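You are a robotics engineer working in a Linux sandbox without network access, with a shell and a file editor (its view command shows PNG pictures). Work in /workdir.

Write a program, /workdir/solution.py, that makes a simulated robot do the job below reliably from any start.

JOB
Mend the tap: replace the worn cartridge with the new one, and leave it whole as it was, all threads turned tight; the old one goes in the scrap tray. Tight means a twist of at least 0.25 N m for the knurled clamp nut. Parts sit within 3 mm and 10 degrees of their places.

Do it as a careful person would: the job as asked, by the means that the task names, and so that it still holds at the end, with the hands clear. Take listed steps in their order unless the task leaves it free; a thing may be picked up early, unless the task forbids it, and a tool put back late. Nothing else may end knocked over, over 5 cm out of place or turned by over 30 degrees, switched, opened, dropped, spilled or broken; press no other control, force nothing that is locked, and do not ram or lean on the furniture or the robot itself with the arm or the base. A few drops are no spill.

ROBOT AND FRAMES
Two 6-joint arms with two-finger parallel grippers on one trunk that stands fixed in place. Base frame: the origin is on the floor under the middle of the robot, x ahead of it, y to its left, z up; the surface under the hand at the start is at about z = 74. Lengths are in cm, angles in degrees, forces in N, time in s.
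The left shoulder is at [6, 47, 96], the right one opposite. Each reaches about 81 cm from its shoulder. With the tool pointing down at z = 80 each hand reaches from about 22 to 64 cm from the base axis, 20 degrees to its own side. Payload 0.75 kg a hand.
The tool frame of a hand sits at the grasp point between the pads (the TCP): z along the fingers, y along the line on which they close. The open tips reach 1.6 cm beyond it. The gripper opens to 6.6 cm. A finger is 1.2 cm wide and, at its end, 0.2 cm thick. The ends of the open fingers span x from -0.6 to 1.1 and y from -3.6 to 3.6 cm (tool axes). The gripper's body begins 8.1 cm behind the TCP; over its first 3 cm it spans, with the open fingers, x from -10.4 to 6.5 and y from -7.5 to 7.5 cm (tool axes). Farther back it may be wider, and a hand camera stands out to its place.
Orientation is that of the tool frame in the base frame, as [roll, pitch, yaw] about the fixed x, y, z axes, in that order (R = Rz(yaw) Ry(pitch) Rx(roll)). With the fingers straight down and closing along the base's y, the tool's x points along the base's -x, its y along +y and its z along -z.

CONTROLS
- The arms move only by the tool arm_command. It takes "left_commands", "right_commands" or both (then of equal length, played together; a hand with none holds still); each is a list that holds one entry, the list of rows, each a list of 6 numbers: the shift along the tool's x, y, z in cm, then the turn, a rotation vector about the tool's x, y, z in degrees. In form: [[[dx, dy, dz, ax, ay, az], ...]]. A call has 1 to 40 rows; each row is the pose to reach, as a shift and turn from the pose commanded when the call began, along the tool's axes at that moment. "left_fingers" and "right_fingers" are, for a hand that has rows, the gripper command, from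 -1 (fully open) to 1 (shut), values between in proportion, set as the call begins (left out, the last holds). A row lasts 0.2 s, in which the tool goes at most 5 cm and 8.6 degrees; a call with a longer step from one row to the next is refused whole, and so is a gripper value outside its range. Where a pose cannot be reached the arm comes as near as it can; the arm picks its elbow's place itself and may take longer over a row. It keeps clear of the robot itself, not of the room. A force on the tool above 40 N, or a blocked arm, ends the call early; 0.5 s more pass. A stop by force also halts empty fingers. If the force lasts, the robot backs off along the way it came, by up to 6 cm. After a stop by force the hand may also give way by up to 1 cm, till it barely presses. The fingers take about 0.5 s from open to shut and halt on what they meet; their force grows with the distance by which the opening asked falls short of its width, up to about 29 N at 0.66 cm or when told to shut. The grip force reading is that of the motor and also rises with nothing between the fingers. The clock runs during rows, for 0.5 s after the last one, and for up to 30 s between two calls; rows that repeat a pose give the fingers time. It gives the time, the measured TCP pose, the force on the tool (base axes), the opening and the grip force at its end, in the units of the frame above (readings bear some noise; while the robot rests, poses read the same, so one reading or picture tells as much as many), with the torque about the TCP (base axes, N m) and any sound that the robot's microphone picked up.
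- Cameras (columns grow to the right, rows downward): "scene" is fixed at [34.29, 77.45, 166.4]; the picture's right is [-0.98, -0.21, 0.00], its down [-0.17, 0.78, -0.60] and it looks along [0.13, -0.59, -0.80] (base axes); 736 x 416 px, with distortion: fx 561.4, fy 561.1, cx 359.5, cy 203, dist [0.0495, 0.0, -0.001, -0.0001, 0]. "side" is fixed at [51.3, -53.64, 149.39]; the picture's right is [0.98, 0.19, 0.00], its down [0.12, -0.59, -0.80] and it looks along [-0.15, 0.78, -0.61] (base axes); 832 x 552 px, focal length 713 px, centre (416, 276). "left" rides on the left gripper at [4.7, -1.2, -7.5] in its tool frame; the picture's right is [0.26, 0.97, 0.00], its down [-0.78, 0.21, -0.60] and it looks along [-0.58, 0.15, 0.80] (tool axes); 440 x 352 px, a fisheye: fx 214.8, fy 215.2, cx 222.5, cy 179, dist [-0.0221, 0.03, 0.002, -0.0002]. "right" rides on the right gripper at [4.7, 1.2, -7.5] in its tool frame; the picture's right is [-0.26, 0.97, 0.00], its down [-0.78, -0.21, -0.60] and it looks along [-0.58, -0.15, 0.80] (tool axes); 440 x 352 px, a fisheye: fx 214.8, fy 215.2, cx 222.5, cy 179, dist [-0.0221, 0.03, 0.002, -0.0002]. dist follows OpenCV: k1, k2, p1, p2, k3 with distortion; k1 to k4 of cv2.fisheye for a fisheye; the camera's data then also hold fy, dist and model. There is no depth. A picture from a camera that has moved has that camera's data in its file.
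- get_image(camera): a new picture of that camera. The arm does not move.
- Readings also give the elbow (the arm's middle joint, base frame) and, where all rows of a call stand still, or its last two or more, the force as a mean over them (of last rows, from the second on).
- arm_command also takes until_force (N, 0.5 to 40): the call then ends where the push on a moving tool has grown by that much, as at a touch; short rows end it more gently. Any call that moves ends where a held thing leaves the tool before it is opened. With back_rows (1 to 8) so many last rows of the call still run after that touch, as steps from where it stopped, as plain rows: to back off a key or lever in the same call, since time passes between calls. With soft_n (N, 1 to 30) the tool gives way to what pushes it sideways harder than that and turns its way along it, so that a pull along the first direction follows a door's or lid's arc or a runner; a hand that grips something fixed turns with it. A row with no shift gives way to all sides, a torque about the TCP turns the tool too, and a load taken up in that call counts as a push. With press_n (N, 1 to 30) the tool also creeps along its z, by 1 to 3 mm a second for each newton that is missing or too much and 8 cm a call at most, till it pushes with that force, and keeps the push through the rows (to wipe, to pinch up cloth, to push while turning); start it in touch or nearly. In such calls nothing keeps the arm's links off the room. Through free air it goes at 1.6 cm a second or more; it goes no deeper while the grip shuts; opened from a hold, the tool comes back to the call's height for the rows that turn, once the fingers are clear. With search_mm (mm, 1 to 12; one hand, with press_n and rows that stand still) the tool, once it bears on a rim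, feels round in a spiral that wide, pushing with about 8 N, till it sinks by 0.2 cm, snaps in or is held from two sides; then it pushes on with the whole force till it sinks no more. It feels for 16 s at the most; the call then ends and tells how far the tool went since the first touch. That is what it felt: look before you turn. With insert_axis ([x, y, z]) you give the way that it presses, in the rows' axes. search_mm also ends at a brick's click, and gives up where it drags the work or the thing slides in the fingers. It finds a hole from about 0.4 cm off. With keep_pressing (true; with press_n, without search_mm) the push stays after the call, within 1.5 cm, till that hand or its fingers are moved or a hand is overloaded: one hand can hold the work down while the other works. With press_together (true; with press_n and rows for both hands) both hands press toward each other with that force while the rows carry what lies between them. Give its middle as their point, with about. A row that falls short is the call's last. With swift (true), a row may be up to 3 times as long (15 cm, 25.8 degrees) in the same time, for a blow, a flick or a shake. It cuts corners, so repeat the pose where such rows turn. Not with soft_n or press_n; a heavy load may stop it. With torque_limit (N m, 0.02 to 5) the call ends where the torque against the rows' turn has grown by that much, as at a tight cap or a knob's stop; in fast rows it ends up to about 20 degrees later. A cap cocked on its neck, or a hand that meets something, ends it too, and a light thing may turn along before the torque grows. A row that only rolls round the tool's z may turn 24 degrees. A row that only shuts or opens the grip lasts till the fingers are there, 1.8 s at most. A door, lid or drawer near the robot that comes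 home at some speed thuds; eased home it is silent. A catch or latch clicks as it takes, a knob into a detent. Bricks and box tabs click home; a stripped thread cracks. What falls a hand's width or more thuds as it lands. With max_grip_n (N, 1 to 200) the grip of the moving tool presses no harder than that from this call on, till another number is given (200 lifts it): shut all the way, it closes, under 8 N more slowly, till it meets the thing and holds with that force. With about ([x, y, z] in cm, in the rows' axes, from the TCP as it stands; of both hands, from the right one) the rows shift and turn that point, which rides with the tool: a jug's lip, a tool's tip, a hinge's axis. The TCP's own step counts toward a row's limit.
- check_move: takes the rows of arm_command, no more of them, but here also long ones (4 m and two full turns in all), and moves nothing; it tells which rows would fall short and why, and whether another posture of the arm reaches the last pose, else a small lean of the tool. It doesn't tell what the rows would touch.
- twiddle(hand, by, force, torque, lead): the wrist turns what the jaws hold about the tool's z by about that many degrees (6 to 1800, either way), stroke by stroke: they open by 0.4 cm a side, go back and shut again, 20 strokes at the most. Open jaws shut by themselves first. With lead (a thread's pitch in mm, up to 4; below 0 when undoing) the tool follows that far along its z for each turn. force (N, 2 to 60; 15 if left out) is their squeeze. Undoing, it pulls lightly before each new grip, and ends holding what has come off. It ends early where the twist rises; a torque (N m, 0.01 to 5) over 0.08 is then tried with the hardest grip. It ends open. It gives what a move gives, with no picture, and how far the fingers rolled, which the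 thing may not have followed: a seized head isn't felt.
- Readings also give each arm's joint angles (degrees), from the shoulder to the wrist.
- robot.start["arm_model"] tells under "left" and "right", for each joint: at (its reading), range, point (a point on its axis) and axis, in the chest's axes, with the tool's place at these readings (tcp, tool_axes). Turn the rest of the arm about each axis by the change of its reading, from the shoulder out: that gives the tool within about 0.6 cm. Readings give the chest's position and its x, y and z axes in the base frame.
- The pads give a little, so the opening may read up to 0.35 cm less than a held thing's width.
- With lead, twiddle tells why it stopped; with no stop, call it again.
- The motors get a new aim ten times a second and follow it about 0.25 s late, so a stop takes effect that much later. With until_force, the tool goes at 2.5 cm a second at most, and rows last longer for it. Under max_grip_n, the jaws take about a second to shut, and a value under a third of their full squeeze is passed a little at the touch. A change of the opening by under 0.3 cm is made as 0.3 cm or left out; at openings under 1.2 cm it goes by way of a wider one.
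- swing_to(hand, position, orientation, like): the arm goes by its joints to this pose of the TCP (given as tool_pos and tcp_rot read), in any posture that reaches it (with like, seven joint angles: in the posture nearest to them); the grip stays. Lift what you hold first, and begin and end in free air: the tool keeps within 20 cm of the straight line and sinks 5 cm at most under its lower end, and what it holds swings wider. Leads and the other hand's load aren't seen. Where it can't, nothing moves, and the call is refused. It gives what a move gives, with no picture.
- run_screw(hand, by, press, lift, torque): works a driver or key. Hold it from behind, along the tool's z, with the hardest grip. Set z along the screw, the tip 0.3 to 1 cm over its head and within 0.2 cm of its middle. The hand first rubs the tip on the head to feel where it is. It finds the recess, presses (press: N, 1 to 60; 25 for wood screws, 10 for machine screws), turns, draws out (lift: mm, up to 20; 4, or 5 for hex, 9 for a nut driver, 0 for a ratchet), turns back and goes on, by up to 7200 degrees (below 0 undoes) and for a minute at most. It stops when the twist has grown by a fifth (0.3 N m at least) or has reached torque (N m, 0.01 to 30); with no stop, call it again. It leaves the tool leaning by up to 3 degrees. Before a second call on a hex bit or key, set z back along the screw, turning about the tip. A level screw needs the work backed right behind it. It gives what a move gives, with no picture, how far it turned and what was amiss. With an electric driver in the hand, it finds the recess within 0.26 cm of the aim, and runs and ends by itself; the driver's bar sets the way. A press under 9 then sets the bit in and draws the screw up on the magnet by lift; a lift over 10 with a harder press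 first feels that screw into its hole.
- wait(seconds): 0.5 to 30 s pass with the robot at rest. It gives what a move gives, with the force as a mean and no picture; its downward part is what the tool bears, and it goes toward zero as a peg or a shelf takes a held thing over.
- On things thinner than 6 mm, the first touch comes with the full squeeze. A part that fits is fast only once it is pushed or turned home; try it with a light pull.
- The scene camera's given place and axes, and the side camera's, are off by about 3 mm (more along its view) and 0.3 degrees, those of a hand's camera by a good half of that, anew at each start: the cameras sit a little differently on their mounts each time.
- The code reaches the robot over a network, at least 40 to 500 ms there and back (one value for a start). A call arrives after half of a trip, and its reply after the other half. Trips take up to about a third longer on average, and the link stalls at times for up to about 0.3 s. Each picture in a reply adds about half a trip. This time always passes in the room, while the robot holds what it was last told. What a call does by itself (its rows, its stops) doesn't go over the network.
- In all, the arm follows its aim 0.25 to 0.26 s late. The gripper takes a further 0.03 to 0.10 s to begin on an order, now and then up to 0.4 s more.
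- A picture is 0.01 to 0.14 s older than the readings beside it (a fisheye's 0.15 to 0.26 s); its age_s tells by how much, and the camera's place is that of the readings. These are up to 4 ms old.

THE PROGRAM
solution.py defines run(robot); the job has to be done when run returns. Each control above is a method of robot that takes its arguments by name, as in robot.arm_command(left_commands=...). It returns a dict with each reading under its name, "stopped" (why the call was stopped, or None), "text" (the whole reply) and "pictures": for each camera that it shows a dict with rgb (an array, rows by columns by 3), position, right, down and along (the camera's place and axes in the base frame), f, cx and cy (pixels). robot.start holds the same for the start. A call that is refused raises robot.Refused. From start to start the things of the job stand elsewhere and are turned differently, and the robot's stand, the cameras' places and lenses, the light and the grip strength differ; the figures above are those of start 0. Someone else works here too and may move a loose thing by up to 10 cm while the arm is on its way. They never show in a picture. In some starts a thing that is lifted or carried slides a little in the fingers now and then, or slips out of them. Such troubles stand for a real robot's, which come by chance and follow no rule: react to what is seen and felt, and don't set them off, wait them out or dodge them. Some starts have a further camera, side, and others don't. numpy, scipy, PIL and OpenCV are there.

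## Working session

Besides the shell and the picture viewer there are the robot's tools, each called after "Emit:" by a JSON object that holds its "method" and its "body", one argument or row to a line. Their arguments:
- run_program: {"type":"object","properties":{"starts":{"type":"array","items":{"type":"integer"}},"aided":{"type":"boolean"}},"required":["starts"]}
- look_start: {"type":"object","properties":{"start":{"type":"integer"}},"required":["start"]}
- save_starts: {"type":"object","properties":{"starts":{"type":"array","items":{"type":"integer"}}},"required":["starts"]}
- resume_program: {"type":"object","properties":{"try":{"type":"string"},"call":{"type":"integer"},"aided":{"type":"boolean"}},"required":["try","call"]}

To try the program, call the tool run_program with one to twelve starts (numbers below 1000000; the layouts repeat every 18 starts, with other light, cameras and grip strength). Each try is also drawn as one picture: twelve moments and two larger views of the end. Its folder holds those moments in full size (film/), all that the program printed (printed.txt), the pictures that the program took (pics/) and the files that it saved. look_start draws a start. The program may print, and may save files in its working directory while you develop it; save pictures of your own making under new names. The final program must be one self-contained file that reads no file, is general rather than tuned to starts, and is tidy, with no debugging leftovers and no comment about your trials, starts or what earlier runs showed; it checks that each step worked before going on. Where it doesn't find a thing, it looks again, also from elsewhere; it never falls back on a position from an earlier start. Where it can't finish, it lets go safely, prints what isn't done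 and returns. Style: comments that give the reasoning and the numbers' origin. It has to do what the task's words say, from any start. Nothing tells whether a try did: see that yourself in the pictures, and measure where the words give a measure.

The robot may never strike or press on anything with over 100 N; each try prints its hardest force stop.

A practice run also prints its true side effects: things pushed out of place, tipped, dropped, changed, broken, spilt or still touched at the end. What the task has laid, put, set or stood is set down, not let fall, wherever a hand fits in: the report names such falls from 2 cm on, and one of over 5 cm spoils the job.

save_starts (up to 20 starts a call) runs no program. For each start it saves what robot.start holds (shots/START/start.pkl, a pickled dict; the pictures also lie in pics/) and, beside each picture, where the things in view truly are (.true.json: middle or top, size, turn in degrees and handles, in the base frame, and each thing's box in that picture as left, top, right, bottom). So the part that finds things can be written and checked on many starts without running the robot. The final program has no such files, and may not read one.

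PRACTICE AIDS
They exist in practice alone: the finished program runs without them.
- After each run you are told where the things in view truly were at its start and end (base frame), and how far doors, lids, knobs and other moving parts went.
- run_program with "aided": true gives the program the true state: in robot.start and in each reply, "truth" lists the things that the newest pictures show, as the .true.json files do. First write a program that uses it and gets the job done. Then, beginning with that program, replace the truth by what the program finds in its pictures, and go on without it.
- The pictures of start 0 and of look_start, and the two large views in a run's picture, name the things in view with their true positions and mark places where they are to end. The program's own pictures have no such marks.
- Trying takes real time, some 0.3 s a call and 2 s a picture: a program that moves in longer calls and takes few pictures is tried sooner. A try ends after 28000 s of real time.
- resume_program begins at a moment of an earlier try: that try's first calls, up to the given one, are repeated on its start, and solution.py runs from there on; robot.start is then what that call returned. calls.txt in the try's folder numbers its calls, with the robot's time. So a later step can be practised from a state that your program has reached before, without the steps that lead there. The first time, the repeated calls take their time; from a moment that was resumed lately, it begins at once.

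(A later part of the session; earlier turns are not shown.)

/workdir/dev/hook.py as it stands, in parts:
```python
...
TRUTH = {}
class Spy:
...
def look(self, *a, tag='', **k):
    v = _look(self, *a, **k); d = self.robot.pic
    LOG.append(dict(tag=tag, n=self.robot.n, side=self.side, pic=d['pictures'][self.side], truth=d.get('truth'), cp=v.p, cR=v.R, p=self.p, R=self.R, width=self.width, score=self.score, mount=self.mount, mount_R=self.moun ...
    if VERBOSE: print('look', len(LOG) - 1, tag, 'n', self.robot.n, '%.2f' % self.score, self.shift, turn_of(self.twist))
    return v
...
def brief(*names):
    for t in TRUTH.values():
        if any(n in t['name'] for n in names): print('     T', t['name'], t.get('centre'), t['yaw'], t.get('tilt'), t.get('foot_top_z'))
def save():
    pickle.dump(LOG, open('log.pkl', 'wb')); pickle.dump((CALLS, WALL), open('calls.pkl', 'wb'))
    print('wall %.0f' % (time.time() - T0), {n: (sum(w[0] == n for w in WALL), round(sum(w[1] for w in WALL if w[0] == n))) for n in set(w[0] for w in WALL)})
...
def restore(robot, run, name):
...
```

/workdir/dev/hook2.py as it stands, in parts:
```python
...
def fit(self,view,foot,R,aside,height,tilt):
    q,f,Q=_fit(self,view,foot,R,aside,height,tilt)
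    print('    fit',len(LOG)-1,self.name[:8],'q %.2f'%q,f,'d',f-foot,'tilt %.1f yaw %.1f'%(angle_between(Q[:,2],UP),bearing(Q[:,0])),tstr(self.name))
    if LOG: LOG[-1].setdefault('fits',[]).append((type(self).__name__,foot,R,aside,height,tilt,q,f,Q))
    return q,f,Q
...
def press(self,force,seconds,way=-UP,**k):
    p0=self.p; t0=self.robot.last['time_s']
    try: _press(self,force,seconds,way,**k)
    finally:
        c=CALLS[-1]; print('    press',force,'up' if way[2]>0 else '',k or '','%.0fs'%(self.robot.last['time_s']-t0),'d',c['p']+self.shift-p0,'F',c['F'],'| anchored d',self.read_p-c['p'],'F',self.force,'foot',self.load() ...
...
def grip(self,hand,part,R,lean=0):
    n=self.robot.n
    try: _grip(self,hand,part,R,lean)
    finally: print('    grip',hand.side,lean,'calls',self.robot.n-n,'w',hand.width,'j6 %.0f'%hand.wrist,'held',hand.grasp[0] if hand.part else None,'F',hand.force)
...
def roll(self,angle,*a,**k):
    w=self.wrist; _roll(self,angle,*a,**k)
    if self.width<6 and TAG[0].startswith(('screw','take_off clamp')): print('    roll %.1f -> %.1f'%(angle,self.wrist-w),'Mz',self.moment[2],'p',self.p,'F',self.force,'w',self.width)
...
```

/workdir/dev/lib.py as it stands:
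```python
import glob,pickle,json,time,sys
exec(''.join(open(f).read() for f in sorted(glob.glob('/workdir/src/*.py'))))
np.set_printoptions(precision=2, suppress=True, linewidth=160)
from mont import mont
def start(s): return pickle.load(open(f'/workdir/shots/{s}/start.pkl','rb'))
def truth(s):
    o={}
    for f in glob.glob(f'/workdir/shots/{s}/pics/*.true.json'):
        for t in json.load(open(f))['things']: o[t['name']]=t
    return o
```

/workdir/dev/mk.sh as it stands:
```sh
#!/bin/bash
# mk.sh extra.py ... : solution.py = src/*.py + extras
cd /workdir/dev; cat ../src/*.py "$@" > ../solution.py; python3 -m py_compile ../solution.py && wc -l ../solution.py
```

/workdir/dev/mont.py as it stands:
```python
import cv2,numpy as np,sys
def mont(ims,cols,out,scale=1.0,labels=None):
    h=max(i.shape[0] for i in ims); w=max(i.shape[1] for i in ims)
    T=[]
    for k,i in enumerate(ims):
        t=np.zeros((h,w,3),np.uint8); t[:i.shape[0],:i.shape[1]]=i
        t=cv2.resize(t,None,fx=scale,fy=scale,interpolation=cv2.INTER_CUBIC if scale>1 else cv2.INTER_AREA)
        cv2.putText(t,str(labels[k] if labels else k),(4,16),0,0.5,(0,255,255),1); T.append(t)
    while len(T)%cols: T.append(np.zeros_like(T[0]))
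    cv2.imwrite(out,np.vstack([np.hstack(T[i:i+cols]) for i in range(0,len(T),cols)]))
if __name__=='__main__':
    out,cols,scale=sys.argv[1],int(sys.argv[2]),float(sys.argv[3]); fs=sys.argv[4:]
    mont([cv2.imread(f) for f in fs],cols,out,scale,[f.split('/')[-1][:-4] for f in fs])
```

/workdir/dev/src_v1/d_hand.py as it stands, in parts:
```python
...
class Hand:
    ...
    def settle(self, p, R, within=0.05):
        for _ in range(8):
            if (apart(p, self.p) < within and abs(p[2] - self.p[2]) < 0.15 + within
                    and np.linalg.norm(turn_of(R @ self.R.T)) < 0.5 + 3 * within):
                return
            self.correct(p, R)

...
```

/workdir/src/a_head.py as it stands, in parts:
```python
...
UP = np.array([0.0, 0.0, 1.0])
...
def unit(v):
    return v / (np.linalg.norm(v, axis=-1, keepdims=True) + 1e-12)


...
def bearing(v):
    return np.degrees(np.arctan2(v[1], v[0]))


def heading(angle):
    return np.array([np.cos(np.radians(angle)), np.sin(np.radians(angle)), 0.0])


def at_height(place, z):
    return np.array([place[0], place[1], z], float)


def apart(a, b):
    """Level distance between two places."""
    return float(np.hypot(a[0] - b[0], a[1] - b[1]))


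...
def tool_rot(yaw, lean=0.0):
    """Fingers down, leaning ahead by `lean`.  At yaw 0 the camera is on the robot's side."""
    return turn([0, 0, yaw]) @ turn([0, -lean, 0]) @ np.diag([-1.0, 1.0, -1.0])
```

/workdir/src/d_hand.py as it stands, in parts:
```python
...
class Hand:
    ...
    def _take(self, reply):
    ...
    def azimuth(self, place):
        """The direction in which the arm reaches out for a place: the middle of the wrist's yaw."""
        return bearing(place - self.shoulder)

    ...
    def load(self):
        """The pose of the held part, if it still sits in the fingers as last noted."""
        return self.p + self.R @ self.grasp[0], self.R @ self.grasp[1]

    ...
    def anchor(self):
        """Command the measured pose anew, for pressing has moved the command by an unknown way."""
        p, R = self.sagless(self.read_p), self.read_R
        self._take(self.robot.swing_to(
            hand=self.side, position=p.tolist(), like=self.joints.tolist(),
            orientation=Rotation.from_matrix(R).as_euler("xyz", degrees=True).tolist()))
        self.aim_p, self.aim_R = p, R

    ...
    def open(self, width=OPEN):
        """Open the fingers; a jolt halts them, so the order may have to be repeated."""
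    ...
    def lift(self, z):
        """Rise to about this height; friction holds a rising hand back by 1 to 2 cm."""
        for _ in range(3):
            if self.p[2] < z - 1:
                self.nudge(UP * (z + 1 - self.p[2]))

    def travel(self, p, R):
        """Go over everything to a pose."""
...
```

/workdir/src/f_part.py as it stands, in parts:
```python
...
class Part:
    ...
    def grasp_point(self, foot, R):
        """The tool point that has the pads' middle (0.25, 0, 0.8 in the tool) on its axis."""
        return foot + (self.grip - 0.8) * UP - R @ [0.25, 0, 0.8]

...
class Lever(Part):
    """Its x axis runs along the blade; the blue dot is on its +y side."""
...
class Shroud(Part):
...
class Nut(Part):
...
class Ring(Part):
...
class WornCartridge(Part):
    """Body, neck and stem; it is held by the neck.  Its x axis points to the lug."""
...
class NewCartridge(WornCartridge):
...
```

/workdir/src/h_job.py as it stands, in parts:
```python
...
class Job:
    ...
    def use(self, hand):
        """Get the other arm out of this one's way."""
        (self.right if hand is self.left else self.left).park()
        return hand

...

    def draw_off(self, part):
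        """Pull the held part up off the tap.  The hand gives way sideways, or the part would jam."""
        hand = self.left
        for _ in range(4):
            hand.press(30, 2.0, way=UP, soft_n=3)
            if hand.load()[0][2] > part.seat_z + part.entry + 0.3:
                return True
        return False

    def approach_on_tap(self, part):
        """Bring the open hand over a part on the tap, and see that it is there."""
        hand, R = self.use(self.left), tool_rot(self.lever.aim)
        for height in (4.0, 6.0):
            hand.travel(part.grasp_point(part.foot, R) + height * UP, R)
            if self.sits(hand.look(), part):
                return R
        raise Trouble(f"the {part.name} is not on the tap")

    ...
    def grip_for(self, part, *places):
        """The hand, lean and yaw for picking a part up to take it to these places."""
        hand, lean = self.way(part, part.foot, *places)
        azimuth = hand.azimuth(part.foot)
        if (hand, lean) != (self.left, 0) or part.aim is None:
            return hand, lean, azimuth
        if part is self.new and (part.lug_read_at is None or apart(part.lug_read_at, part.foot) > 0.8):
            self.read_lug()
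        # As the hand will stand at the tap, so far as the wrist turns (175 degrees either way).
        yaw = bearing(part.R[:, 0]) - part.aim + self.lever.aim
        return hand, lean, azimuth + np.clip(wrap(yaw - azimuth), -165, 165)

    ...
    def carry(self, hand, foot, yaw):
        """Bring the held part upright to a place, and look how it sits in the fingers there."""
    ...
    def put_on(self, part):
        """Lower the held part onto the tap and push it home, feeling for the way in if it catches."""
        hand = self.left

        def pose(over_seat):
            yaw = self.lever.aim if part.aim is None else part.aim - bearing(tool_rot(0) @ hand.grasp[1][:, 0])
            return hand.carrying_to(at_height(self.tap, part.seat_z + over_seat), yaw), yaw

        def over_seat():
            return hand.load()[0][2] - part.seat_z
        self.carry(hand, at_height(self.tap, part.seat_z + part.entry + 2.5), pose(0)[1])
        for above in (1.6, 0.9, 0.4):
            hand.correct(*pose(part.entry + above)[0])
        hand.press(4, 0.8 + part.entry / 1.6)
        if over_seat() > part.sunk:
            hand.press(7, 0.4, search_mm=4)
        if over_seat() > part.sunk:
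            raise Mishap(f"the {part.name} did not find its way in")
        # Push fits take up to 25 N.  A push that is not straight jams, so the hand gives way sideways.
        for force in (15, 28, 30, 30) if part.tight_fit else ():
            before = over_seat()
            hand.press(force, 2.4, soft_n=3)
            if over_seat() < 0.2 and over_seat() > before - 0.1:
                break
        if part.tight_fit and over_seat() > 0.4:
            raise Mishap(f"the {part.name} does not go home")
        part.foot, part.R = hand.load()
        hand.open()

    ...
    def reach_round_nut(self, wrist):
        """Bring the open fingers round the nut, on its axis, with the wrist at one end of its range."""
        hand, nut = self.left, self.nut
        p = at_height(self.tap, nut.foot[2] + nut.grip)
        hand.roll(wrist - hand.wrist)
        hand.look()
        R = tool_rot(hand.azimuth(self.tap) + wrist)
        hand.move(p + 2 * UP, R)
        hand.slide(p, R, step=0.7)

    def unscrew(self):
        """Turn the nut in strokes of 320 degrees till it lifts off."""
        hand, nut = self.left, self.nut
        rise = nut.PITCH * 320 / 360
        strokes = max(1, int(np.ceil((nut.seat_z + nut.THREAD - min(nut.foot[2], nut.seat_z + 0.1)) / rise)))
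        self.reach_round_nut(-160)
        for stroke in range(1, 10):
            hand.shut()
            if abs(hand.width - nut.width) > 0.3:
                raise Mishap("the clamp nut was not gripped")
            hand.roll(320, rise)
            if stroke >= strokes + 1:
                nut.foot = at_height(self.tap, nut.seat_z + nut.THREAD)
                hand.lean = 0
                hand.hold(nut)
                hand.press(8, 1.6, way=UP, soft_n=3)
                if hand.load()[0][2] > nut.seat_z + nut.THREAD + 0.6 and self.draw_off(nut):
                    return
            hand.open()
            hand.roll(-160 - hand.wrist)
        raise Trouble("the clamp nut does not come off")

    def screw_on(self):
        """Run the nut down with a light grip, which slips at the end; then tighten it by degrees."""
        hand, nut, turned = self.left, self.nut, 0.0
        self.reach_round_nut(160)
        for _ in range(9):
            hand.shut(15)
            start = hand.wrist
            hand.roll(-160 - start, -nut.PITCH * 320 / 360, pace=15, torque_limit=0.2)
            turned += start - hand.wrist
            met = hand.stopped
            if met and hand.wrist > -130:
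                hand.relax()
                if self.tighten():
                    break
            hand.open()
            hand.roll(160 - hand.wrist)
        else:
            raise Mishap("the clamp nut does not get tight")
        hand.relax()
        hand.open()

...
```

```bash
cd /workdir && cat runs/022*/calls.txt | tail -8 | cut -c1-250; ls runs/022*/ runs/022*/film runs/022*/pics | head -50; grep -i -n -B2 -A14 "cart" runs/008*/printed.txt | cut -c1-170 | tail -60
```

```text
373 538.8 s arm_command
374 539.8 s arm_command
375 540.9 s arm_command
376 542.3 s arm_command
377 544.9 s arm_command
378 545.8 s swing_to
379 548.6 s arm_command
380 549.4 s swing_to
runs/022_start14/:
calls.pkl
calls.txt
film
film.png
log.pkl
pics
printed.txt
solution.py

runs/022_start14/film:
00_442s.png
01_442s.png
02_467s.png
03_467s.png
04_492s.png
05_492s.png
06_518s.png
07_518s.png
08_546s.png
09_546s.png
10_549s.png
11_549s.png

runs/022_start14/pics:
370_left.json
370_left.png
373_left.json
373_left.png
376_left.json
376_left.png
380_left.json
380_left.png
386_left.json
386_left.png
398_left.json
398_left.png
416_left.json
416_left.png
418_left.json
418_left.png
6-look ring grip ncc 0.71 [-0.4  -0.77  0.21] [ 2.72 -0.97  0.68]
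7-     pressure ring [49.0, 25.0, 87.1] [3.7, 3.7, 1.0] -89.0 1 [86.6, 87.7]
8:     worn cartridge [48.8, 25.0, 87.0] [3.5, 3.8, 7.3] -90.0 1 [83.3, 90.7]
9- t216.9 P [48.4  24.25 89.99] off [-0.47 -0.1  -1.77] F [ 2.4 -1.6 -2.8] M [-0.05 -0.12  0.01] w 3.67 12.6  
10-look ring up ncc 0.83 [-0.34 -0.71  0.27] [ 2.95 -1.09  1.3 ]
11-     pressure ring [49.5, 25.2, 93.7] [3.7, 3.7, 1.0] -90.0 1 [93.2, 94.3]
12:     worn cartridge [48.8, 25.0, 87.0] [3.5, 3.8, 7.3] -90.0 1 [83.3, 90.7]
13-look ring low ncc 0.86 [-0.68 -0.79  0.15] [ 1.62 -0.32 -0.92]
14-     pressure ring [33.6, 34.7, 77.2] [3.7, 3.7, 1.0] -93.0 4 [76.6, 77.9]
15-down t229.0 P [32.58 34.21 75.81] off [0. 0. 0.] F [-0.9 -0.1  0.2] M [ 0.   -0.12 -0.05] w 3.67 12.8 stopped in row 9 (left hand): the force on the tool changed by as
16-look ring left ncc 0.65 [-0.68 -0.79  0.15] [ 1.62 -0.32 -0.92]
17-     pressure ring [33.1, 34.9, 74.5] [3.7, 3.7, 1.0] -92.0 0 [74.0, 75.0]
18-look stem ncc 0.72 [-0.37 -0.68  0.28] [ 2.49 -1.19  0.61]
19-look stem ncc 0.76 [-0.35 -0.73  0.28] [ 2.78 -1.1   1.16]
20-look stem ncc 0.71 [-0.37 -0.73  0.23] [ 2.7  -1.02  0.84]
21-grip t250.0 P [48.77 24.25 88.63] off [-0.16 -0.16 -0.22] F [ 2.4 -0.8  5.4] M [ 0.22  0.14 -0.02] w 2.08 28.7  
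22:look cart grip ncc 0.77 [-0.4  -0.83  0.19] [ 2.76 -1.    0.73]
23:     worn cartridge [48.9, 25.0, 87.0] [3.5, 3.8, 7.3] -90.0 0 [83.3, 90.6]
24-pull t252.3 P [48.72 24.16 88.61] off [-0.18 -0.15 -0.9 ] F [ 2.  -0.6 -6.6] M [-0.15 -0.32  0.02] w 2.08 28.9  
25-pull t253.8 P [48.63 24.17 88.84] off [-0.27 -0.14 -1.37] F [  2.5  -1.6 -11.7] M [-0.12 -0.3   0.03] w 2.08 28.9  
26-pull t255.3 P [48.63 24.15 89.21] off [-0.27 -0.16 -1.7 ] F [  2.4  -1.4 -11.8] M [-0.13 -0.34  0.02] w 2.08 29.5  
27-pull t256.8 P [48.59 24.15 89.52] off [-0.31 -0.16 -2.09] F [  5.9  -3.5 -12.8] M [-0.16 -0.38  0.03] w 2.08 29.1  
28-pull t258.2 P [48.57 24.14 90.02] off [-0.33 -0.17 -2.29] F [  5.5  -3.3 -10.9] M [-0.18 -0.27  0.04] w 2.08 28.9  
29-pull t259.7 P [48.5  24.17 91.49] off [-0.4  -0.14 -1.52] F [ 1.1 -0.2 -3.5] M [-0.11 -0.08  0.02] w 2.08 29.2  
30:look cart up ncc 0.83 [-0.31 -0.73  0.25] [ 2.9  -1.01  1.35]
31:     worn cartridge [49.0, 25.1, 94.3] [3.5, 3.8, 7.3] -90.0 3 [90.5, 98.0]
32:look cart low ncc 0.65 [-0.55 -0.73  0.17] [ 2.04 -0.92 -0.32]
33:     worn cartridge [37.1, 25.8, 81.3] [3.5, 3.8, 7.3] -92.0 6 [77.4, 85.1]
34-down t271.1 P [36.85 25.24 79.32] off [0. 0. 0.] F [-1.   1.3  0.3] M [-0.06 -0.07  0.06] w 2.08 28.8 stopped in row 11 (left hand): the force on the tool changed by a
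35:look cart left ncc 0.63 [-0.55 -0.73  0.17] [ 2.04 -0.92 -0.32]
36:     worn cartridge [37.3, 25.9, 77.6] [3.5, 3.8, 7.3] -91.0 0 [74.0, 81.3]
37:look cart side ncc 0.54 [-0.55 -0.73  0.17] [ 2.04 -0.92 -0.32]
38-look seat ncc 0.73 [-0.41 -0.71  0.24] [ 2.48 -1.13  0.38]
39-look seat ncc 0.70 [-0.38 -0.76  0.2 ] [ 2.69 -0.99  0.73]
40-look seat ncc 0.69 [-0.36 -0.75  0.21] [ 2.86 -0.94  1.21]
41-look seat ncc 0.78 [-0.27 -0.88  0.2 ] [ 3.   -0.86  0.96]
42-look new ncc 0.86 [-0.48 -1.11  0.32] [ 1.78 -2.16  1.45]
43-look new ncc 0.86 [-0.48 -1.1   0.31] [ 1.78 -2.16  1.46]
44:     new cartridge [35.6, -4.1, 77.6] [3.5, 3.8, 7.3] 40.0 0 [74.0, 81.3]
```

```bash
cd /workdir/dev && cat > e16.py <<'E'
def run(robot):
  robot=Spy(robot)
  try:
    J=restore(robot,'011','apart')
    J.lever,J.shroud,J.nut,J.ring,J.worn,J.new=J.parts=[Lever(),Shroud(),Nut(),Ring(),WornCartridge(),NewCartridge()]
    J.taken=[]; J.left._take(robot.start); J.right._take(robot.start); J.left.anchor(); J.lever.aim=J.spout
    for h in (J.left,J.right): h.part=None; h.lean=0; h.home=np.array([28.0, 1.05 * h.shoulder[1], 104.0])
    for p,f in zip(J.parts,[(44,36.8),(33.85,36.95),(31.85,47.7),(41.72,47.95),(34.2,21.6),(42.3,5)]): p.foot=at_height(f,74)
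    J.tray=np.array([56.88,1.25,74]); J.tap=np.array([49.33,19.78,74]); J.new.aim=180
    J.fit(J.new)
    h=J.left; part=J.new; az=h.azimuth(J.tap)
    def T(tag):
        h.robot.get_image(camera='left'); t=TRUTH['new cartridge']; print('  ==',tag,'hand',h.p,'cart',t['centre'],t['foot_top_z'],'tilt',t['tilt'],'yaw',t['yaw'],'w',h.width); return t['foot_top_z'][0]
    out=heading(az)
    for tag,yaw,force,way,k in (('A soft1',0,30,UP,dict(soft_n=1)),('B radial y soft1',az+90,30,UP,dict(soft_n=1)),('C tang y soft1',az,30,UP,dict(soft_n=1)),
                                ('D tilted',az,30,unit(UP+0.3*out),dict(soft_n=1)),('E radial y, stiff',az+90,30,UP,{}),('F slow',az+90,23,UP,dict(soft_n=1))):
        R=tool_rot(yaw); part.foot=at_height(J.tap,83.3)
        h.travel(part.grasp_point(part.foot,R)+5*UP,R); h.look()
        J.grip(h,part,R); z=T(tag+' gripped')
        try:
            h.press(force,1.8 if force>25 else 3,way=way,**k); z=T('pulled')
            if z>86.2:
                h.lift(96); J.put_on(part); h.lift(94); continue
            h.open(); h.lift(h.p[2]+4); z=T('open'); part.foot=at_height(J.tap,z); h.look(); J.grip(h,part,R)
            for f in (28,30,30): h.press(f,2.4,soft_n=1)
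            T('pushed'); h.open(); h.lift(94)
        except Mishap as m:
            print('MISHAP',m); T('lost'); break
  finally: save()
E
./mk.sh hook.py hook2.py e16.py
```

```text
1619 ../solution.py
```

Emit:
{"method": "resume_program", "body": {
  "try": "011_start14",
  "call": 325,
  "aided": true
}}

```text
start 14: the program ran to its end; ended at 773 s after 240 calls; force stops 0; side effects: none; picture: runs/023_start14/film.png
truly, at the start (base frame, cm): new cartridge middle [42.0, 5.2, 77.6], turned 106.0 degrees; chrome shroud middle [49.0, 20.0, 87.0], turned -90.0 degrees; tap lever middle [52.6, 20.0, 90.2], turned -90.0 degrees; mixer scrap top [56.3, 1.4, 74.4], turned -34.0 degrees; scrap tray middle [56.3, 1.4, 75.2], turned -34.0 degrees
truly, at the end (base frame, cm): new cartridge middle [48.8, 20.0, 87.0], turned -88.0 degrees; pressure ring middle [41.2, 48.4, 74.5], turned -91.0 degrees; knurled clamp nut middle [31.3, 48.1, 75.3], turned 64.0 degrees; chrome shroud middle [33.5, 37.3, 75.9], turned -90.0 degrees; tap lever middle [47.3, 37.1, 75.3], turned -90.0 degrees; worn cartridge middle [33.8, 22.0, 77.6], turned -91.0 degrees; mixer scrap top [56.3, 1.4, 74.4], turned -34.0 degrees; scrap tray middle [56.3, 1.4, 75.2], turned -34.0 degrees; leaflet middle [85.9, 16.8, 87.3], turned -90.0 degrees
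2  0.03] F [ 2.8 -1.2 -4.7] foot [49.57 19.6  83.18] w 2.06
    grip left 0 calls 6 w 2.06 j6 92 held [0.24 0.04 5.27] F [ 0.9 -0.7  4. ]
  == E radial y, stiff gripped hand [49.47 20.   88.56] cart [48.9, 20.0, 87.0] [83.3, 90.7] tilt 1 yaw -89.0 w 2.06
    press 30 up  3s d [-0.18  0.1   2.72] F [ 2.4 -2.1 -4.4] | anchored d [0.   0.01 0.32] F [-0.9  0.9 -4. ] foot [49.   19.99 86.34] w 2.09
  == pulled hand [49.29 20.11 91.6 ] cart [48.7, 20.1, 89.9] [86.1, 93.6] tilt 2 yaw -88.0 w 2.09
  == open hand [49.07 20.23 95.27] cart [48.7, 20.1, 88.1] [84.3, 91.8] tilt 3 yaw -89.0 w 6.58
    grip left 0 calls 4 w 2.06 j6 92 held [0.13 0.01 5.28] F [-1.  -0.3 -3.8]
    press 28  {'soft_n': 1} 4s d [ 0.17 -0.03 -1.25] F [-5.7  4.1 29.4] | anchored d [-0.12  0.02  0.06] F [ 0.7 -1.4  0.6] foot [49.33 19.77 83.11] w 2.06
    press 30  {'soft_n': 1} 4s d [ 0.12 -0.01 -0.19] F [-3.2  3.4 28.5] | anchored d [-0.08  0.    0.04] F [ 1.1 -2.  -0.2] foot [49.27 19.78 82.96] w 2.06
    press 30  {'soft_n': 1} 4s d [ 0.09 -0.01 -0.05] F [-5.3  3.6 24. ] | anchored d [-0.04 -0.02  0.04] F [ 3.1 -1.6 -0.6] foot [49.18 19.78 82.96] w 2.09
  == pushed hand [49.43 19.92 88.23] cart [48.9, 20.0, 87.0] [83.3, 90.6] tilt 0 yaw -89.0 w 2.09
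    grip left 0 calls 7 w 2.06 j6 92 held [ 0.26 -0.04  5.09] F [-4.4  1.8  0.4]
  == F slow gripped hand [49.4  20.04 88.39] cart [48.8, 20.0, 87.0] [83.3, 90.7] tilt 1 yaw -88.0 w 2.06
    press 23 up {'soft_n': 1} 5s d [-0.06 -0.01  0.46] F [ 10.4  -6.5 -22.8] | anchored d [0.03 0.01 0.03] F [ 2.1 -1.3 -7.8] foot [49.18 19.91 83.79] w 2.09
  == pulled hand [49.37 20.04 88.88] cart [48.8, 20.0, 87.4] [83.7, 91.1] tilt 1 yaw -88.0 w 2.09
  == open hand [48.96 20.25 92.58] cart [48.8, 20.0, 87.4] [83.7, 91.1] tilt 1 yaw -88.0 w 6.61
    grip left 0 calls 8 w 2.06 j6 92 held [0.18 0.01 5.3 ] F [-5.4  4.3  0.1]
    press 28  {'soft_n': 1} 4s d [-0.01  0.08 -0.49] F [-2.7  1.9 30.3] | anchored d [-0.1   0.    0.05] F [ 2.1 -1.6  0.1] foot [49.34 19.75 83.26] w 2.06
    press 30  {'soft_n': 1} 4s d [ 0.11  0.01 -0.18] F [-0.9  1.6 29.7] | anchored d [-0.05 -0.02  0.01] F [ 2.6 -2.  -0.9] foot [49.32 19.77 83.09] w 2.06
    press 30  {'soft_n': 1} 4s d [ 0.04  0.04 -0.2 ] F [-8.2  4.5 25.8] | anchored d [-0.11 -0.01  0.03] F [ 0.4 -0.6 -0.3] foot [49.28 19.72 82.92] w 2.06
  == pushed hand [49.37 19.99 88.22] cart [48.9, 20.0, 87.0] [83.3, 90.6] tilt 1 yaw -88.0 w 2.06
wall 471 {'get_image': (38, 33), 'swing_to': (32, 49), 'arm_command': (170, 380)}
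```

```bash
cd /workdir && grep -v "fit \|^>" runs/023*/printed.txt | cut -c1-175
```

```text
    mark 15.7 clarity 58.8
    grip left 0 calls 6 w 2.06 j6 -113 held [0.32 0.05 5.19] F [-4.4  5.3  3. ]
    press 4   4s d [-0.06  0.03 -2.2 ] F [-1.1  0.9  7.5] | anchored d [-0.16  0.05  0.15] F [-2.   1.6 -3.3] foot [49.21 19.85 85.1 ] w 2.06
    press 15  {'soft_n': 3} 4s d [ 0.21 -0.06 -0.88] F [-6.2  3.5 15.8] | anchored d [-0.08  0.    0.03] F [ 0.  -0.9 -5.4] foot [49.28 19.82 84.25] w 2.06
    press 28  {'soft_n': 3} 4s d [ 0.17 -0.03 -1.05] F [-10.3   5.4  25.4] | anchored d [-0.05 -0.01  0.01] F [ 2.3 -2.3 -5.1] foot [49.32 19.82 83.21] w 2.06
    press 30  {'soft_n': 3} 4s d [ 0.11  0.03 -0.16] F [-7.7  6.1 27.1] | anchored d [-0.1  -0.04  0.03] F [ 0.2 -0.6 -6.4] foot [49.31 19.83 83.09] w 2.06
    press 30  {'soft_n': 3} 4s d [ 0.06  0.01 -0.02] F [-8.8  5.2 25.1] | anchored d [-0.04 -0.03  0.02] F [ 1.7 -0.2 -5.6] foot [49.31 19.83 83.09] w 2.06
    grip left 0 calls 7 w 2.06 j6 35 held [ 0.11 -0.03  5.21] F [-3.7  2.1  0.1]
  == A soft1 gripped hand [49.48 19.82 88.51] cart [48.9, 20.0, 87.0] [83.3, 90.7] tilt 1 yaw -90.0 w 2.06
    press 30 up {'soft_n': 1} 4s d [-0.24 -0.02  0.82] F [  7.   -5.5 -26.6] | anchored d [0.03 0.01 0.01] F [ 0.8 -1.6 -6.8] foot [48.97 19.91 84.14] w 2.09
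  == pulled hand [49.27 19.81 89.34] cart [48.7, 20.0, 87.6] [83.9, 91.4] tilt 3 yaw -90.0 w 2.09
  == open hand [48.92 20.02 93.14] cart [48.7, 20.0, 87.6] [83.9, 91.4] tilt 3 yaw -90.0 w 6.58
    grip left 0 calls 9 w 2.06 j6 34 held [ 0.27 -0.    5.33] F [-0.5  0.9  5.3]
    press 28  {'soft_n': 1} 4s d [ 0.25  0.   -0.9 ] F [-3.5  2.3 28.8] | anchored d [-0.1   0.03  0.03] F [ 0.5 -0.9  0. ] foot [49.55 19.79 83.03] w 2.06
    press 30  {'soft_n': 1} 4s d [ 0.09  0.   -0.14] F [-7.4  4.2 27.3] | anchored d [-0.06 -0.02  0.03] F [ 2.2 -1.3 -0.1] foot [49.53 19.82 82.92] w 2.06
    press 30  {'soft_n': 1} 4s d [ 0.05  0.01 -0.03] F [-6.6  3.7 25.6] | anchored d [-0.05 -0.03  0.02] F [ 1.8 -1.4 -0.7] foot [49.55 19.83 82.91] w 2.09
  == pushed hand [49.78 19.81 88.24] cart [48.8, 20.0, 87.0] [83.3, 90.6] tilt 0 yaw -90.0 w 2.09
    grip left 0 calls 6 w 2.06 j6 93 held [ 0.27 -0.04  5.01] F [ 1.6 -0.9  4.2]
  == B radial y soft1 gripped hand [49.38 20.06 88.31] cart [48.8, 20.0, 87.0] [83.3, 90.7] tilt 1 yaw -90.0 w 2.06
    press 30 up {'soft_n': 1} 3s d [-0.08  0.01  0.7 ] F [ 16.   -8.6 -23.7] | anchored d [0.04 0.   0.03] F [ 2.1 -1.4 -7.1] foot [49.13 19.93 84.03] w 2.09
  == pulled hand [49.34 20.07 89.04] cart [48.8, 20.0, 87.7] [83.9, 91.4] tilt 2 yaw -89.0 w 2.09
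  == open hand [49.   20.25 92.79] cart [48.8, 20.0, 87.7] [84.0, 91.4] tilt 1 yaw -89.0 w 6.61
    grip left 0 calls 9 w 2.06 j6 92 held [0.25 0.02 5.25] F [-1.9  1.5  4.9]
    press 28  {'soft_n': 1} 4s d [ 0.    0.04 -0.77] F [-5.6  3.3 30.7] | anchored d [-0.09  0.01  0.02] F [ 0.7 -1.5 -0.2] foot [49.3  19.76 83.25] w 2.06
    press 30  {'soft_n': 1} 4s d [ 0.04  0.03 -0.29] F [-7.6  6.2 27. ] | anchored d [-0.04 -0.02  0.01] F [ 2.2 -2.3  0.2] foot [49.22 19.78 82.97] w 2.06
    press 30  {'soft_n': 1} 4s d [ 0.07  0.01 -0.02] F [-6.9  4.5 26.6] | anchored d [-0.05 -0.01  0.03] F [ 1.4 -0.5 -0.8] foot [49.2  19.77 82.99] w 2.06
  == pushed hand [49.46 20.02 88.23] cart [48.9, 20.0, 87.0] [83.3, 90.6] tilt 0 yaw -89.0 w 2.06
    grip left 0 calls 6 w 2.06 j6 3 held [ 0.26 -0.02  5.24] F [ 0.8 -0.5  6.2]
  == C tang y soft1 gripped hand [49.56 19.66 88.54] cart [48.9, 20.0, 87.0] [83.3, 90.6] tilt 0 yaw -89.0 w 2.06
    press 30 up {'soft_n': 1} 3s d [-0.37  0.16  0.81] F [  4.2  -2.5 -27. ] | anchored d [0.03 0.01 0.01] F [ 2.6 -1.1 -7. ] foot [48.81 20.09 84.14] w 2.06
  == pulled hand [49.22 19.83 89.36] cart [48.8, 20.0, 87.3] [83.6, 91.1] tilt 2 yaw -88.0 w 2.06
  == open hand [48.87 20.05 93.03] cart [48.8, 20.0, 87.3] [83.6, 91.1] tilt 2 yaw -88.0 w 6.61
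    grip left 0 calls 9 w 2.06 j6 3 held [ 0.28 -0.01  5.27] F [-7.   4.5  1.8]
    press 28  {'soft_n': 1} 4s d [ 0.17 -0.08 -0.5 ] F [-7.8  5.7 27.9] | anchored d [-0.02 -0.02  0.04] F [ 2.1 -1.9  0.5] foot [49.61 19.57 83.13] w 2.06
    press 30  {'soft_n': 1} 4s d [ 0.07  0.02 -0.14] F [-8.  6. 28.] | anchored d [-0.09  0.02  0.03] F [ 0.9 -0.5  0.5] foot [49.53 19.61 83.02] w 2.06
    press 30  {'soft_n': 1} 4s d [ 0.07  0.   -0.03] F [-5.8  3.3 26.5] | anchored d [-0.11  0.01  0.03] F [ 0.2 -0.2  0. ] foot [49.45 19.64 83.03] w 2.06
  == pushed hand [49.66 19.56 88.3 ] cart [48.8, 20.0, 87.0] [83.3, 90.6] tilt 0 yaw -88.0 w 2.06
    grip left 0 calls 6 w 2.06 j6 2 held [0.19 0.02 5.18] F [ 1.2 -0.8  3.3]
  == D tilted gripped hand [49.48 19.66 88.48] cart [48.8, 20.0, 87.0] [83.3, 90.6] tilt 0 yaw -88.0 w 2.06
    press 30 up {'soft_n': 1} 4s d [ 1.19 -0.76  4.19] F [-5.4  3.2 -2.6] | anchored d [-0.29  0.15  0.19] F [-7.2  3.7 -2.4] foot [50.06 19.27 87.69] w 2.06
  == pulled hand [50.38 19.05 92.86] cart [49.6, 19.5, 91.4] [87.2, 95.5] tilt 13 yaw -89.0 w 2.06
    press 4   4s d [ 0.18 -0.05 -2.69] F [ 1.5 -1.   3.3] | anchored d [-0.17  0.13  0.04] F [ 1.1  0.8 -2.5] foot [49.44 19.77 84.89] w 2.06
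    press 15  {'soft_n': 3} 4s d [ 0.2  -0.13 -0.7 ] F [-5.3  3.2 17.7] | anchored d [-0.08  0.04  0.04] F [ 2.7 -1.3 -4.4] foot [49.52 19.69 84.23] w 2.06
    press 28  {'soft_n': 3} 4s d [ 0.11 -0.04 -0.29] F [-5.8  4.1 26.6] | anchored d [-0.12  0.01  0.06] F [ 2.  -1.3 -4.1] foot [49.51 19.66 84.  ] w 2.06
    press 30  {'soft_n': 3} 4s d [ 0.09 -0.01 -0.81] F [-6.2  4.  28.3] | anchored d [-0.07 -0.01  0.02] F [ 3.7 -2.2 -4.7] foot [49.59 19.61 83.21] w 2.06
    press 30  {'soft_n': 3} 4s d [ 0.07  0.02 -0.06] F [-7.1  3.7 23.4] | anchored d [-0.11 -0.02  0.03] F [ 2.8 -1.2 -4.7] foot [49.57 19.6  83.18] w 2.06
    grip left 0 calls 6 w 2.06 j6 92 held [0.24 0.04 5.27] F [ 0.9 -0.7  4. ]
  == E radial y, stiff gripped hand [49.47 20.   88.56] cart [48.9, 20.0, 87.0] [83.3, 90.7] tilt 1 yaw -89.0 w 2.06
    press 30 up  3s d [-0.18  0.1   2.72] F [ 2.4 -2.1 -4.4] | anchored d [0.   0.01 0.32] F [-0.9  0.9 -4. ] foot [49.   19.99 86.34] w 2.09
  == pulled hand [49.29 20.11 91.6 ] cart [48.7, 20.1, 89.9] [86.1, 93.6] tilt 2 yaw -88.0 w 2.09
  == open hand [49.07 20.23 95.27] cart [48.7, 20.1, 88.1] [84.3, 91.8] tilt 3 yaw -89.0 w 6.58
    grip left 0 calls 4 w 2.06 j6 92 held [0.13 0.01 5.28] F [-1.  -0.3 -3.8]
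    press 28  {'soft_n': 1} 4s d [ 0.17 -0.03 -1.25] F [-5.7  4.1 29.4] | anchored d [-0.12  0.02  0.06] F [ 0.7 -1.4  0.6] foot [49.33 19.77 83.11] w 2.06
    press 30  {'soft_n': 1} 4s d [ 0.12 -0.01 -0.19] F [-3.2  3.4 28.5] | anchored d [-0.08  0.    0.04] F [ 1.1 -2.  -0.2] foot [49.27 19.78 82.96] w 2.06
    press 30  {'soft_n': 1} 4s d [ 0.09 -0.01 -0.05] F [-5.3  3.6 24. ] | anchored d [-0.04 -0.02  0.04] F [ 3.1 -1.6 -0.6] foot [49.18 19.78 82.96] w 2.09
  == pushed hand [49.43 19.92 88.23] cart [48.9, 20.0, 87.0] [83.3, 90.6] tilt 0 yaw -89.0 w 2.09
    grip left 0 calls 7 w 2.06 j6 92 held [ 0.26 -0.04  5.09] F [-4.4  1.8  0.4]
  == F slow gripped hand [49.4  20.04 88.39] cart [48.8, 20.0, 87.0] [83.3, 90.7] tilt 1 yaw -88.0 w 2.06
    press 23 up {'soft_n': 1} 5s d [-0.06 -0.01  0.46] F [ 10.4  -6.5 -22.8] | anchored d [0.03 0.01 0.03] F [ 2.1 -1.3 -7.8] foot [49.18 19.91 83.79] w 2.09
  == pulled hand [49.37 20.04 88.88] cart [48.8, 20.0, 87.4] [83.7, 91.1] tilt 1 yaw -88.0 w 2.09
  == open hand [48.96 20.25 92.58] cart [48.8, 20.0, 87.4] [83.7, 91.1] tilt 1 yaw -88.0 w 6.61
    grip left 0 calls 8 w 2.06 j6 92 held [0.18 0.01 5.3 ] F [-5.4  4.3  0.1]
    press 28  {'soft_n': 1} 4s d [-0.01  0.08 -0.49] F [-2.7  1.9 30.3] | anchored d [-0.1   0.    0.05] F [ 2.1 -1.6  0.1] foot [49.34 19.75 83.26] w 2.06
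    press 30  {'soft_n': 1} 4s d [ 0.11  0.01 -0.18] F [-0.9  1.6 29.7] | anchored d [-0.05 -0.02  0.01] F [ 2.6 -2.  -0.9] foot [49.32 19.77 83.09] w 2.06
    press 30  {'soft_n': 1} 4s d [ 0.04  0.04 -0.2 ] F [-8.2  4.5 25.8] | anchored d [-0.11 -0.01  0.03] F [ 0.4 -0.6 -0.3] foot [49.28 19.72 82.92] w 2.06
  == pushed hand [49.37 19.99 88.22] cart [48.9, 20.0, 87.0] [83.3, 90.6] tilt 1 yaw -88.0 w 2.06
wall 471 {'get_image': (38, 33), 'swing_to': (32, 49), 'arm_command': (170, 380)}
```

```bash
cd /workdir/dev && cat > lay.py <<'E'
from lib import *
for s in range(18):
    t=truth(s); c=np.array(t['chrome shroud']['centre']); n=t['new cartridge']['centre']; y=t.get('scrap tray',{}).get('centre',[0,0]); d=start(s)
    L,Rr=(6,47),(6,-47)
    print(s,'tap',c[:2],'r %.1f'%apart(c,L),'rR %.0f'%apart(c,Rr),'| new',np.array(n[:2]),'%.0f %.0f'%(apart(n,L),apart(n,Rr)),'dtap %.0f'%apart(n,c),'| tray',np.array(y[:2]),'%.0f %.0f'%(apart(y,L),apart(y,Rr)),'side' in d['pictures'], d['chest position'])
E
python3 lay.py
```

```text
0 tap [49. 25.] r 48.3 rR 84 | new [35.6 -4.1] 59 52 dtap 32 | tray [37.2 12.4] 47 67 True [-0.01, -0.01, 95.99]
1 tap [54. 20.] r 55.1 rR 82 | new [45.5  9.1] 55 69 dtap 14 | tray [46.9 -8.2] 69 56 True [-0.02, -0.01, 96.0]
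2 tap [49. 25.] r 48.3 rR 84 | new [37.   0.7] 56 57 dtap 27 | tray [47.9 -2.5] 65 61 True [0.01, 0.0, 96.0]
3 tap [49. 20.] r 50.8 rR 80 | new [60.7  5.8] 68 76 dtap 18 | tray [41.4 -5.4] 63 55 True [-0.0, 0.02, 96.01]
4 tap [49. 15.] r 53.6 rR 75 | new [39.7 -3.1] 60 55 dtap 20 | tray [52.  -6.2] 70 61 True [-0.0, -0.01, 95.99]
5 tap [49. 15.] r 53.6 rR 75 | new [58.1 -3.1] 72 68 dtap 20 | tray [ 52.5 -20.4] 82 54 True [0.02, 0.0, 96.0]
6 tap [49. 25.] r 48.3 rR 84 | new [54.3  4.8] 64 71 dtap 21 | tray [45.3 -6.5] 66 56 True [0.01, 0.01, 96.01]
7 tap [49. 15.] r 53.6 rR 75 | new [47.9 -4.9] 67 59 dtap 20 | tray [ 51.  -17.6] 79 54 True [0.0, 0.0, 96.01]
8 tap [49. 15.] r 53.6 rR 75 | new [35.1 -2.9] 58 53 dtap 23 | tray [0 0] 47 47 True [-0.01, -0.0, 95.98]
9 tap [49. 15.] r 53.6 rR 75 | new [ 46.9 -19.4] 78 49 dtap 34 | tray [49.6 -5.9] 69 60 True [-0.0, -0.01, 96.0]
10 tap [49. 15.] r 53.6 rR 75 | new [55.1 -5.8] 72 64 dtap 22 | tray [ 54.4 -19. ] 82 56 True [0.01, -0.0, 96.0]
11 tap [49. 25.] r 48.3 rR 84 | new [58.3 11.7] 63 79 dtap 16 | tray [47.  -2.1] 64 61 True [0.0, -0.02, 95.99]
12 tap [49. 25.] r 48.3 rR 84 | new [35.8 -1. ] 56 55 dtap 29 | tray [53.5  7.1] 62 72 True [-0.0, 0.01, 95.99]
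13 tap [49. 25.] r 48.3 rR 84 | new [41.4  0. ] 59 59 dtap 26 | tray [54.1  2. ] 66 69 True [0.01, 0.0, 96.0]
14 tap [49. 20.] r 50.8 rR 80 | new [42.   5.2] 55 63 dtap 16 | tray [56.3  1.4] 68 70 True [-0.0, 0.01, 96.01]
15 tap [54. 25.] r 52.8 rR 87 | new [40.1  6. ] 53 63 dtap 24 | tray [52.1  4. ] 63 69 True [0.02, -0.01, 96.01]
16 tap [49. 15.] r 53.6 rR 75 | new [37.7  3.1] 54 59 dtap 16 | tray [54.5 -9.6] 75 61 True [-0.02, 0.0, 96.0]
17 tap [49. 15.] r 53.6 rR 75 | new [34.9 -3.4] 58 52 dtap 23 | tray [53.8 -3.5] 70 65 True [0.0, -0.01, 96.01]
```

```bash
cd /workdir && python3 - <<'E'
p='src/h_job.py'; s=open(p).read()
a=s.index("    def draw_off(self, part):"); b=s.index("    def approach_on_tap")
s=s[:a]+'''    def yaw_at_tap(self, part):
        """The hand's yaw for pulling a part off or pushing it home.

        Under load the soft arm strays along its reach.  Fingers that close along that line keep
        the part from twisting out of them; only the lever has to be held across its blade.
        """
        return self.lever.aim if part is self.lever else self.left.azimuth(self.tap) + 90

    def draw_off(self, part):
        """Pull the held part up off the tap; a push fit takes up to 25 N."""
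        hand = self.left
        for _ in range(4):
            hand.press(30, 2.0, way=UP)
            if hand.load()[0][2] > part.seat_z + part.entry + 0.3:
                return True
        return False

'''+s[b:]
s=s.replace("hand, R = self.use(self.left), tool_rot(self.lever.aim)\n","hand, R = self.use(self.left), tool_rot(self.yaw_at_tap(part))\n")
s=s.replace("yaw = bearing(part.R[:, 0]) - part.aim + self.lever.aim","yaw = bearing(part.R[:, 0]) - part.aim + self.yaw_at_tap(part)")
s=s.replace("yaw = self.lever.aim if part.aim is None else part.aim - bearing(tool_rot(0) @ hand.grasp[1][:, 0])",
 "yaw = self.yaw_at_tap(part) if part.aim is None else part.aim - bearing(tool_rot(0) @ hand.grasp[1][:, 0])")
s=s.replace('''        self.carry(hand, at_height(self.tap, part.seat_z + part.entry + 2.5), pose(0)[1])
        for above in (1.6, 0.9, 0.4):
''','''        self.carry(hand, at_height(self.tap, part.seat_z + part.entry + 4), pose(0)[1])
        # On a steady way down the joints' friction is steady too, and the corrections settle.
        for above in (2.6, 1.8, 1.1, 0.5):
''')
a=s.index("        rise = nut.PITCH * 320 / 360\n"); b=s.index("        self.reach_round_nut(-160)")
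s=s[:a]+"        rise = nut.PITCH * 320 / 360\n"+s[b:]
s=s.replace("if stroke >= strokes + 1:","if stroke * rise > nut.THREAD:")
s=s.replace("hand.press(8, 1.6, way=UP, soft_n=3)","hand.press(8, 1.6, way=UP)")
s=s.replace('''        hand, nut, turned = self.left, self.nut, 0.0
''','''        hand, nut = self.left, self.nut
''')
s=s.replace('''            start = hand.wrist
            hand.roll(-160 - start, -nut.PITCH * 320 / 360, pace=15, torque_limit=0.2)
            turned += start - hand.wrist
            met = hand.stopped
            if met and hand.wrist > -130:''','''            hand.roll(-160 - hand.wrist, -nut.PITCH * 320 / 360, pace=15, torque_limit=0.2)
            if hand.stopped and hand.wrist > -130:''')
open(p,'w').write(s)
E
dev/mk.sh hook.py hook2.py
```

```text
1595 ../solution.py
```

Emit:
{"method": "run_program", "body": {
  "starts": [0],
  "aided": true
}}

```text
start 0: the program ran to its end; ended at 864 s after 392 calls; force stops 0; side effects: none; picture: runs/024_start0/film.png
truly, at the start (base frame, cm): new cartridge middle [35.6, -4.1, 77.6], turned 40.0 degrees; chrome shroud middle [49.0, 25.0, 87.0], turned -90.0 degrees; tap lever middle [52.6, 25.0, 90.2], turned -90.0 degrees; mixer scrap top [37.2, 12.4, 74.4], turned -74.0 degrees; scrap tray middle [37.2, 12.4, 75.2], turned -74.0 degrees
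truly, at the end (base frame, cm): new cartridge middle [48.8, 25.0, 86.9], turned -90.0 degrees; chrome shroud middle [49.0, 25.0, 87.0], turned -94.0 degrees; tap lever middle [52.5, 25.0, 90.3], turned -90.0 degrees; worn cartridge middle [36.7, 13.1, 78.0], turned 160.0 degrees; mixer scrap top [37.2, 12.4, 74.4], turned -74.0 degrees
.12 0.01 2.34] F [-1.5  0.5  3.5]
> put_on shroud n 344 t 748 wall 1012
    fit 40 shroud q 0.71 [48.72 24.5  93.21] d [-0.06 -0.12 -0.  ] tilt 2.0 yaw 4.5 T [49.2, 25.3] y-87 t2 z93.2
    fit 40 shroud q 0.76 [48.67 24.43 93.28] d [-0.11 -0.2   0.07] tilt 1.6 yaw 4.5 T [49.2, 25.3] y-87 t2 z93.2
    press 4   5s d [ 0.08 -0.03 -3.29] F [-0.1 -0.7  2.8] | anchored d [-0.07  0.05  0.11] F [ 0.3  0.3 -1.4] foot [48.49 24.26 85.22] w 5.45
    press 15  {'soft_n': 3} 4s d [ 0.13  0.   -0.31] F [-2.6  1.9 16.4] | anchored d [-0.12  0.02  0.07] F [ 1.7 -1.5  0.2] foot [48.49 24.28 84.98] w 5.45
    press 28  {'soft_n': 3} 4s d [ 0.09  0.04 -0.38] F [-5.8  2.5 28.5] | anchored d [-0.05 -0.04  0.03] F [ 2.3 -2.4 -5.7] foot [48.56 24.27 84.63] w 5.42
    press 30  {'soft_n': 3} 4s d [ 0.07 -0.01 -0.16] F [-7.9  2.5 29.5] | anchored d [-0.08  0.    0.04] F [ 0.4 -1.2 -6.6] foot [48.48 24.29 84.52] w 5.42
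    press 30  {'soft_n': 3} 4s d [ 0.12 -0.02 -0.18] F [-8.8  4.  29.8] | anchored d [-0.07  0.    0.05] F [-0.8 -1.  -5.3] foot [48.46 24.29 84.39] w 5.45
> check_seat shroud n 363 t 790 wall 1086
    fit 41 shroud q 0.69 [48.49 24.34 85.  ] d [-0.06  0.12  0.61] tilt 0.7 yaw 1.6 T [49.0, 25.0] y-94 t0 z85.1
> pick_up lever n 365 t 792 wall 1090
    fit 42 lever q 0.74 [39.06 41.7  73.96] d [-0.01 -0.01 -0.04] tilt 0.2 yaw -3.3 T [43.0, 42.4] y-93 t0 z74.0
    grip left 0 calls 5 w 4.08 j6 -1 held [-0.1  -0.01  2.03] F [-2.4  0.2 -0.2]
> put_on lever n 375 t 811 wall 1110
    fit 43 lever q 0.83 [48.4  24.72 94.57] d [ 0.06  0.01 -0.06] tilt 0.5 yaw 1.2 T [52.4, 25.6] y-87 t1 z94.6
    fit 43 lever q 0.84 [48.38 24.77 94.57] d [ 0.04  0.06 -0.05] tilt 2.0 yaw 1.2 T [52.4, 25.6] y-87 t1 z94.6
    press 4   4s d [-0.05  0.03 -0.85] F [-2.5  1.4 -0.4] | anchored d [-0.19  0.1   0.16] F [-2.9  1.8 -1.3] foot [48.35 24.37 90.39] w 4.08
    press 7  {'search_mm': 4} 20s d [ 0.17 -0.05 -1.52] F [-1.7  2.8  8.7] | anchored d [-0.04  0.03  0.14] F [ 1.6 -0.9 -4.6] foot [48.5  24.35 89.02] w 4.08
    press 15  {'soft_n': 3} 4s d [ 0.08 -0.05 -0.15] F [-2.9  0.8 15.4] | anchored d [-0.09  0.05  0.13] F [ 0.8 -0.1 -3.9] foot [48.5  24.34 89.  ] w 4.08
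> check_seat lever n 389 t 855 wall 1203
    fit 44 lever q 0.86 [48.55 24.28 88.88] d [ 0.01  0.06 -0.12] tilt 0.3 yaw 0.4 T [52.5, 25.0] y-90 t0 z89.0
The tap is mended, and the worn cartridge is in the scrap tray.
> leave n 391 t 857 wall 1206
wall 1212 {'get_image': (46, 49), 'arm_command': (311, 1052), 'swing_to': (35, 67)}
```

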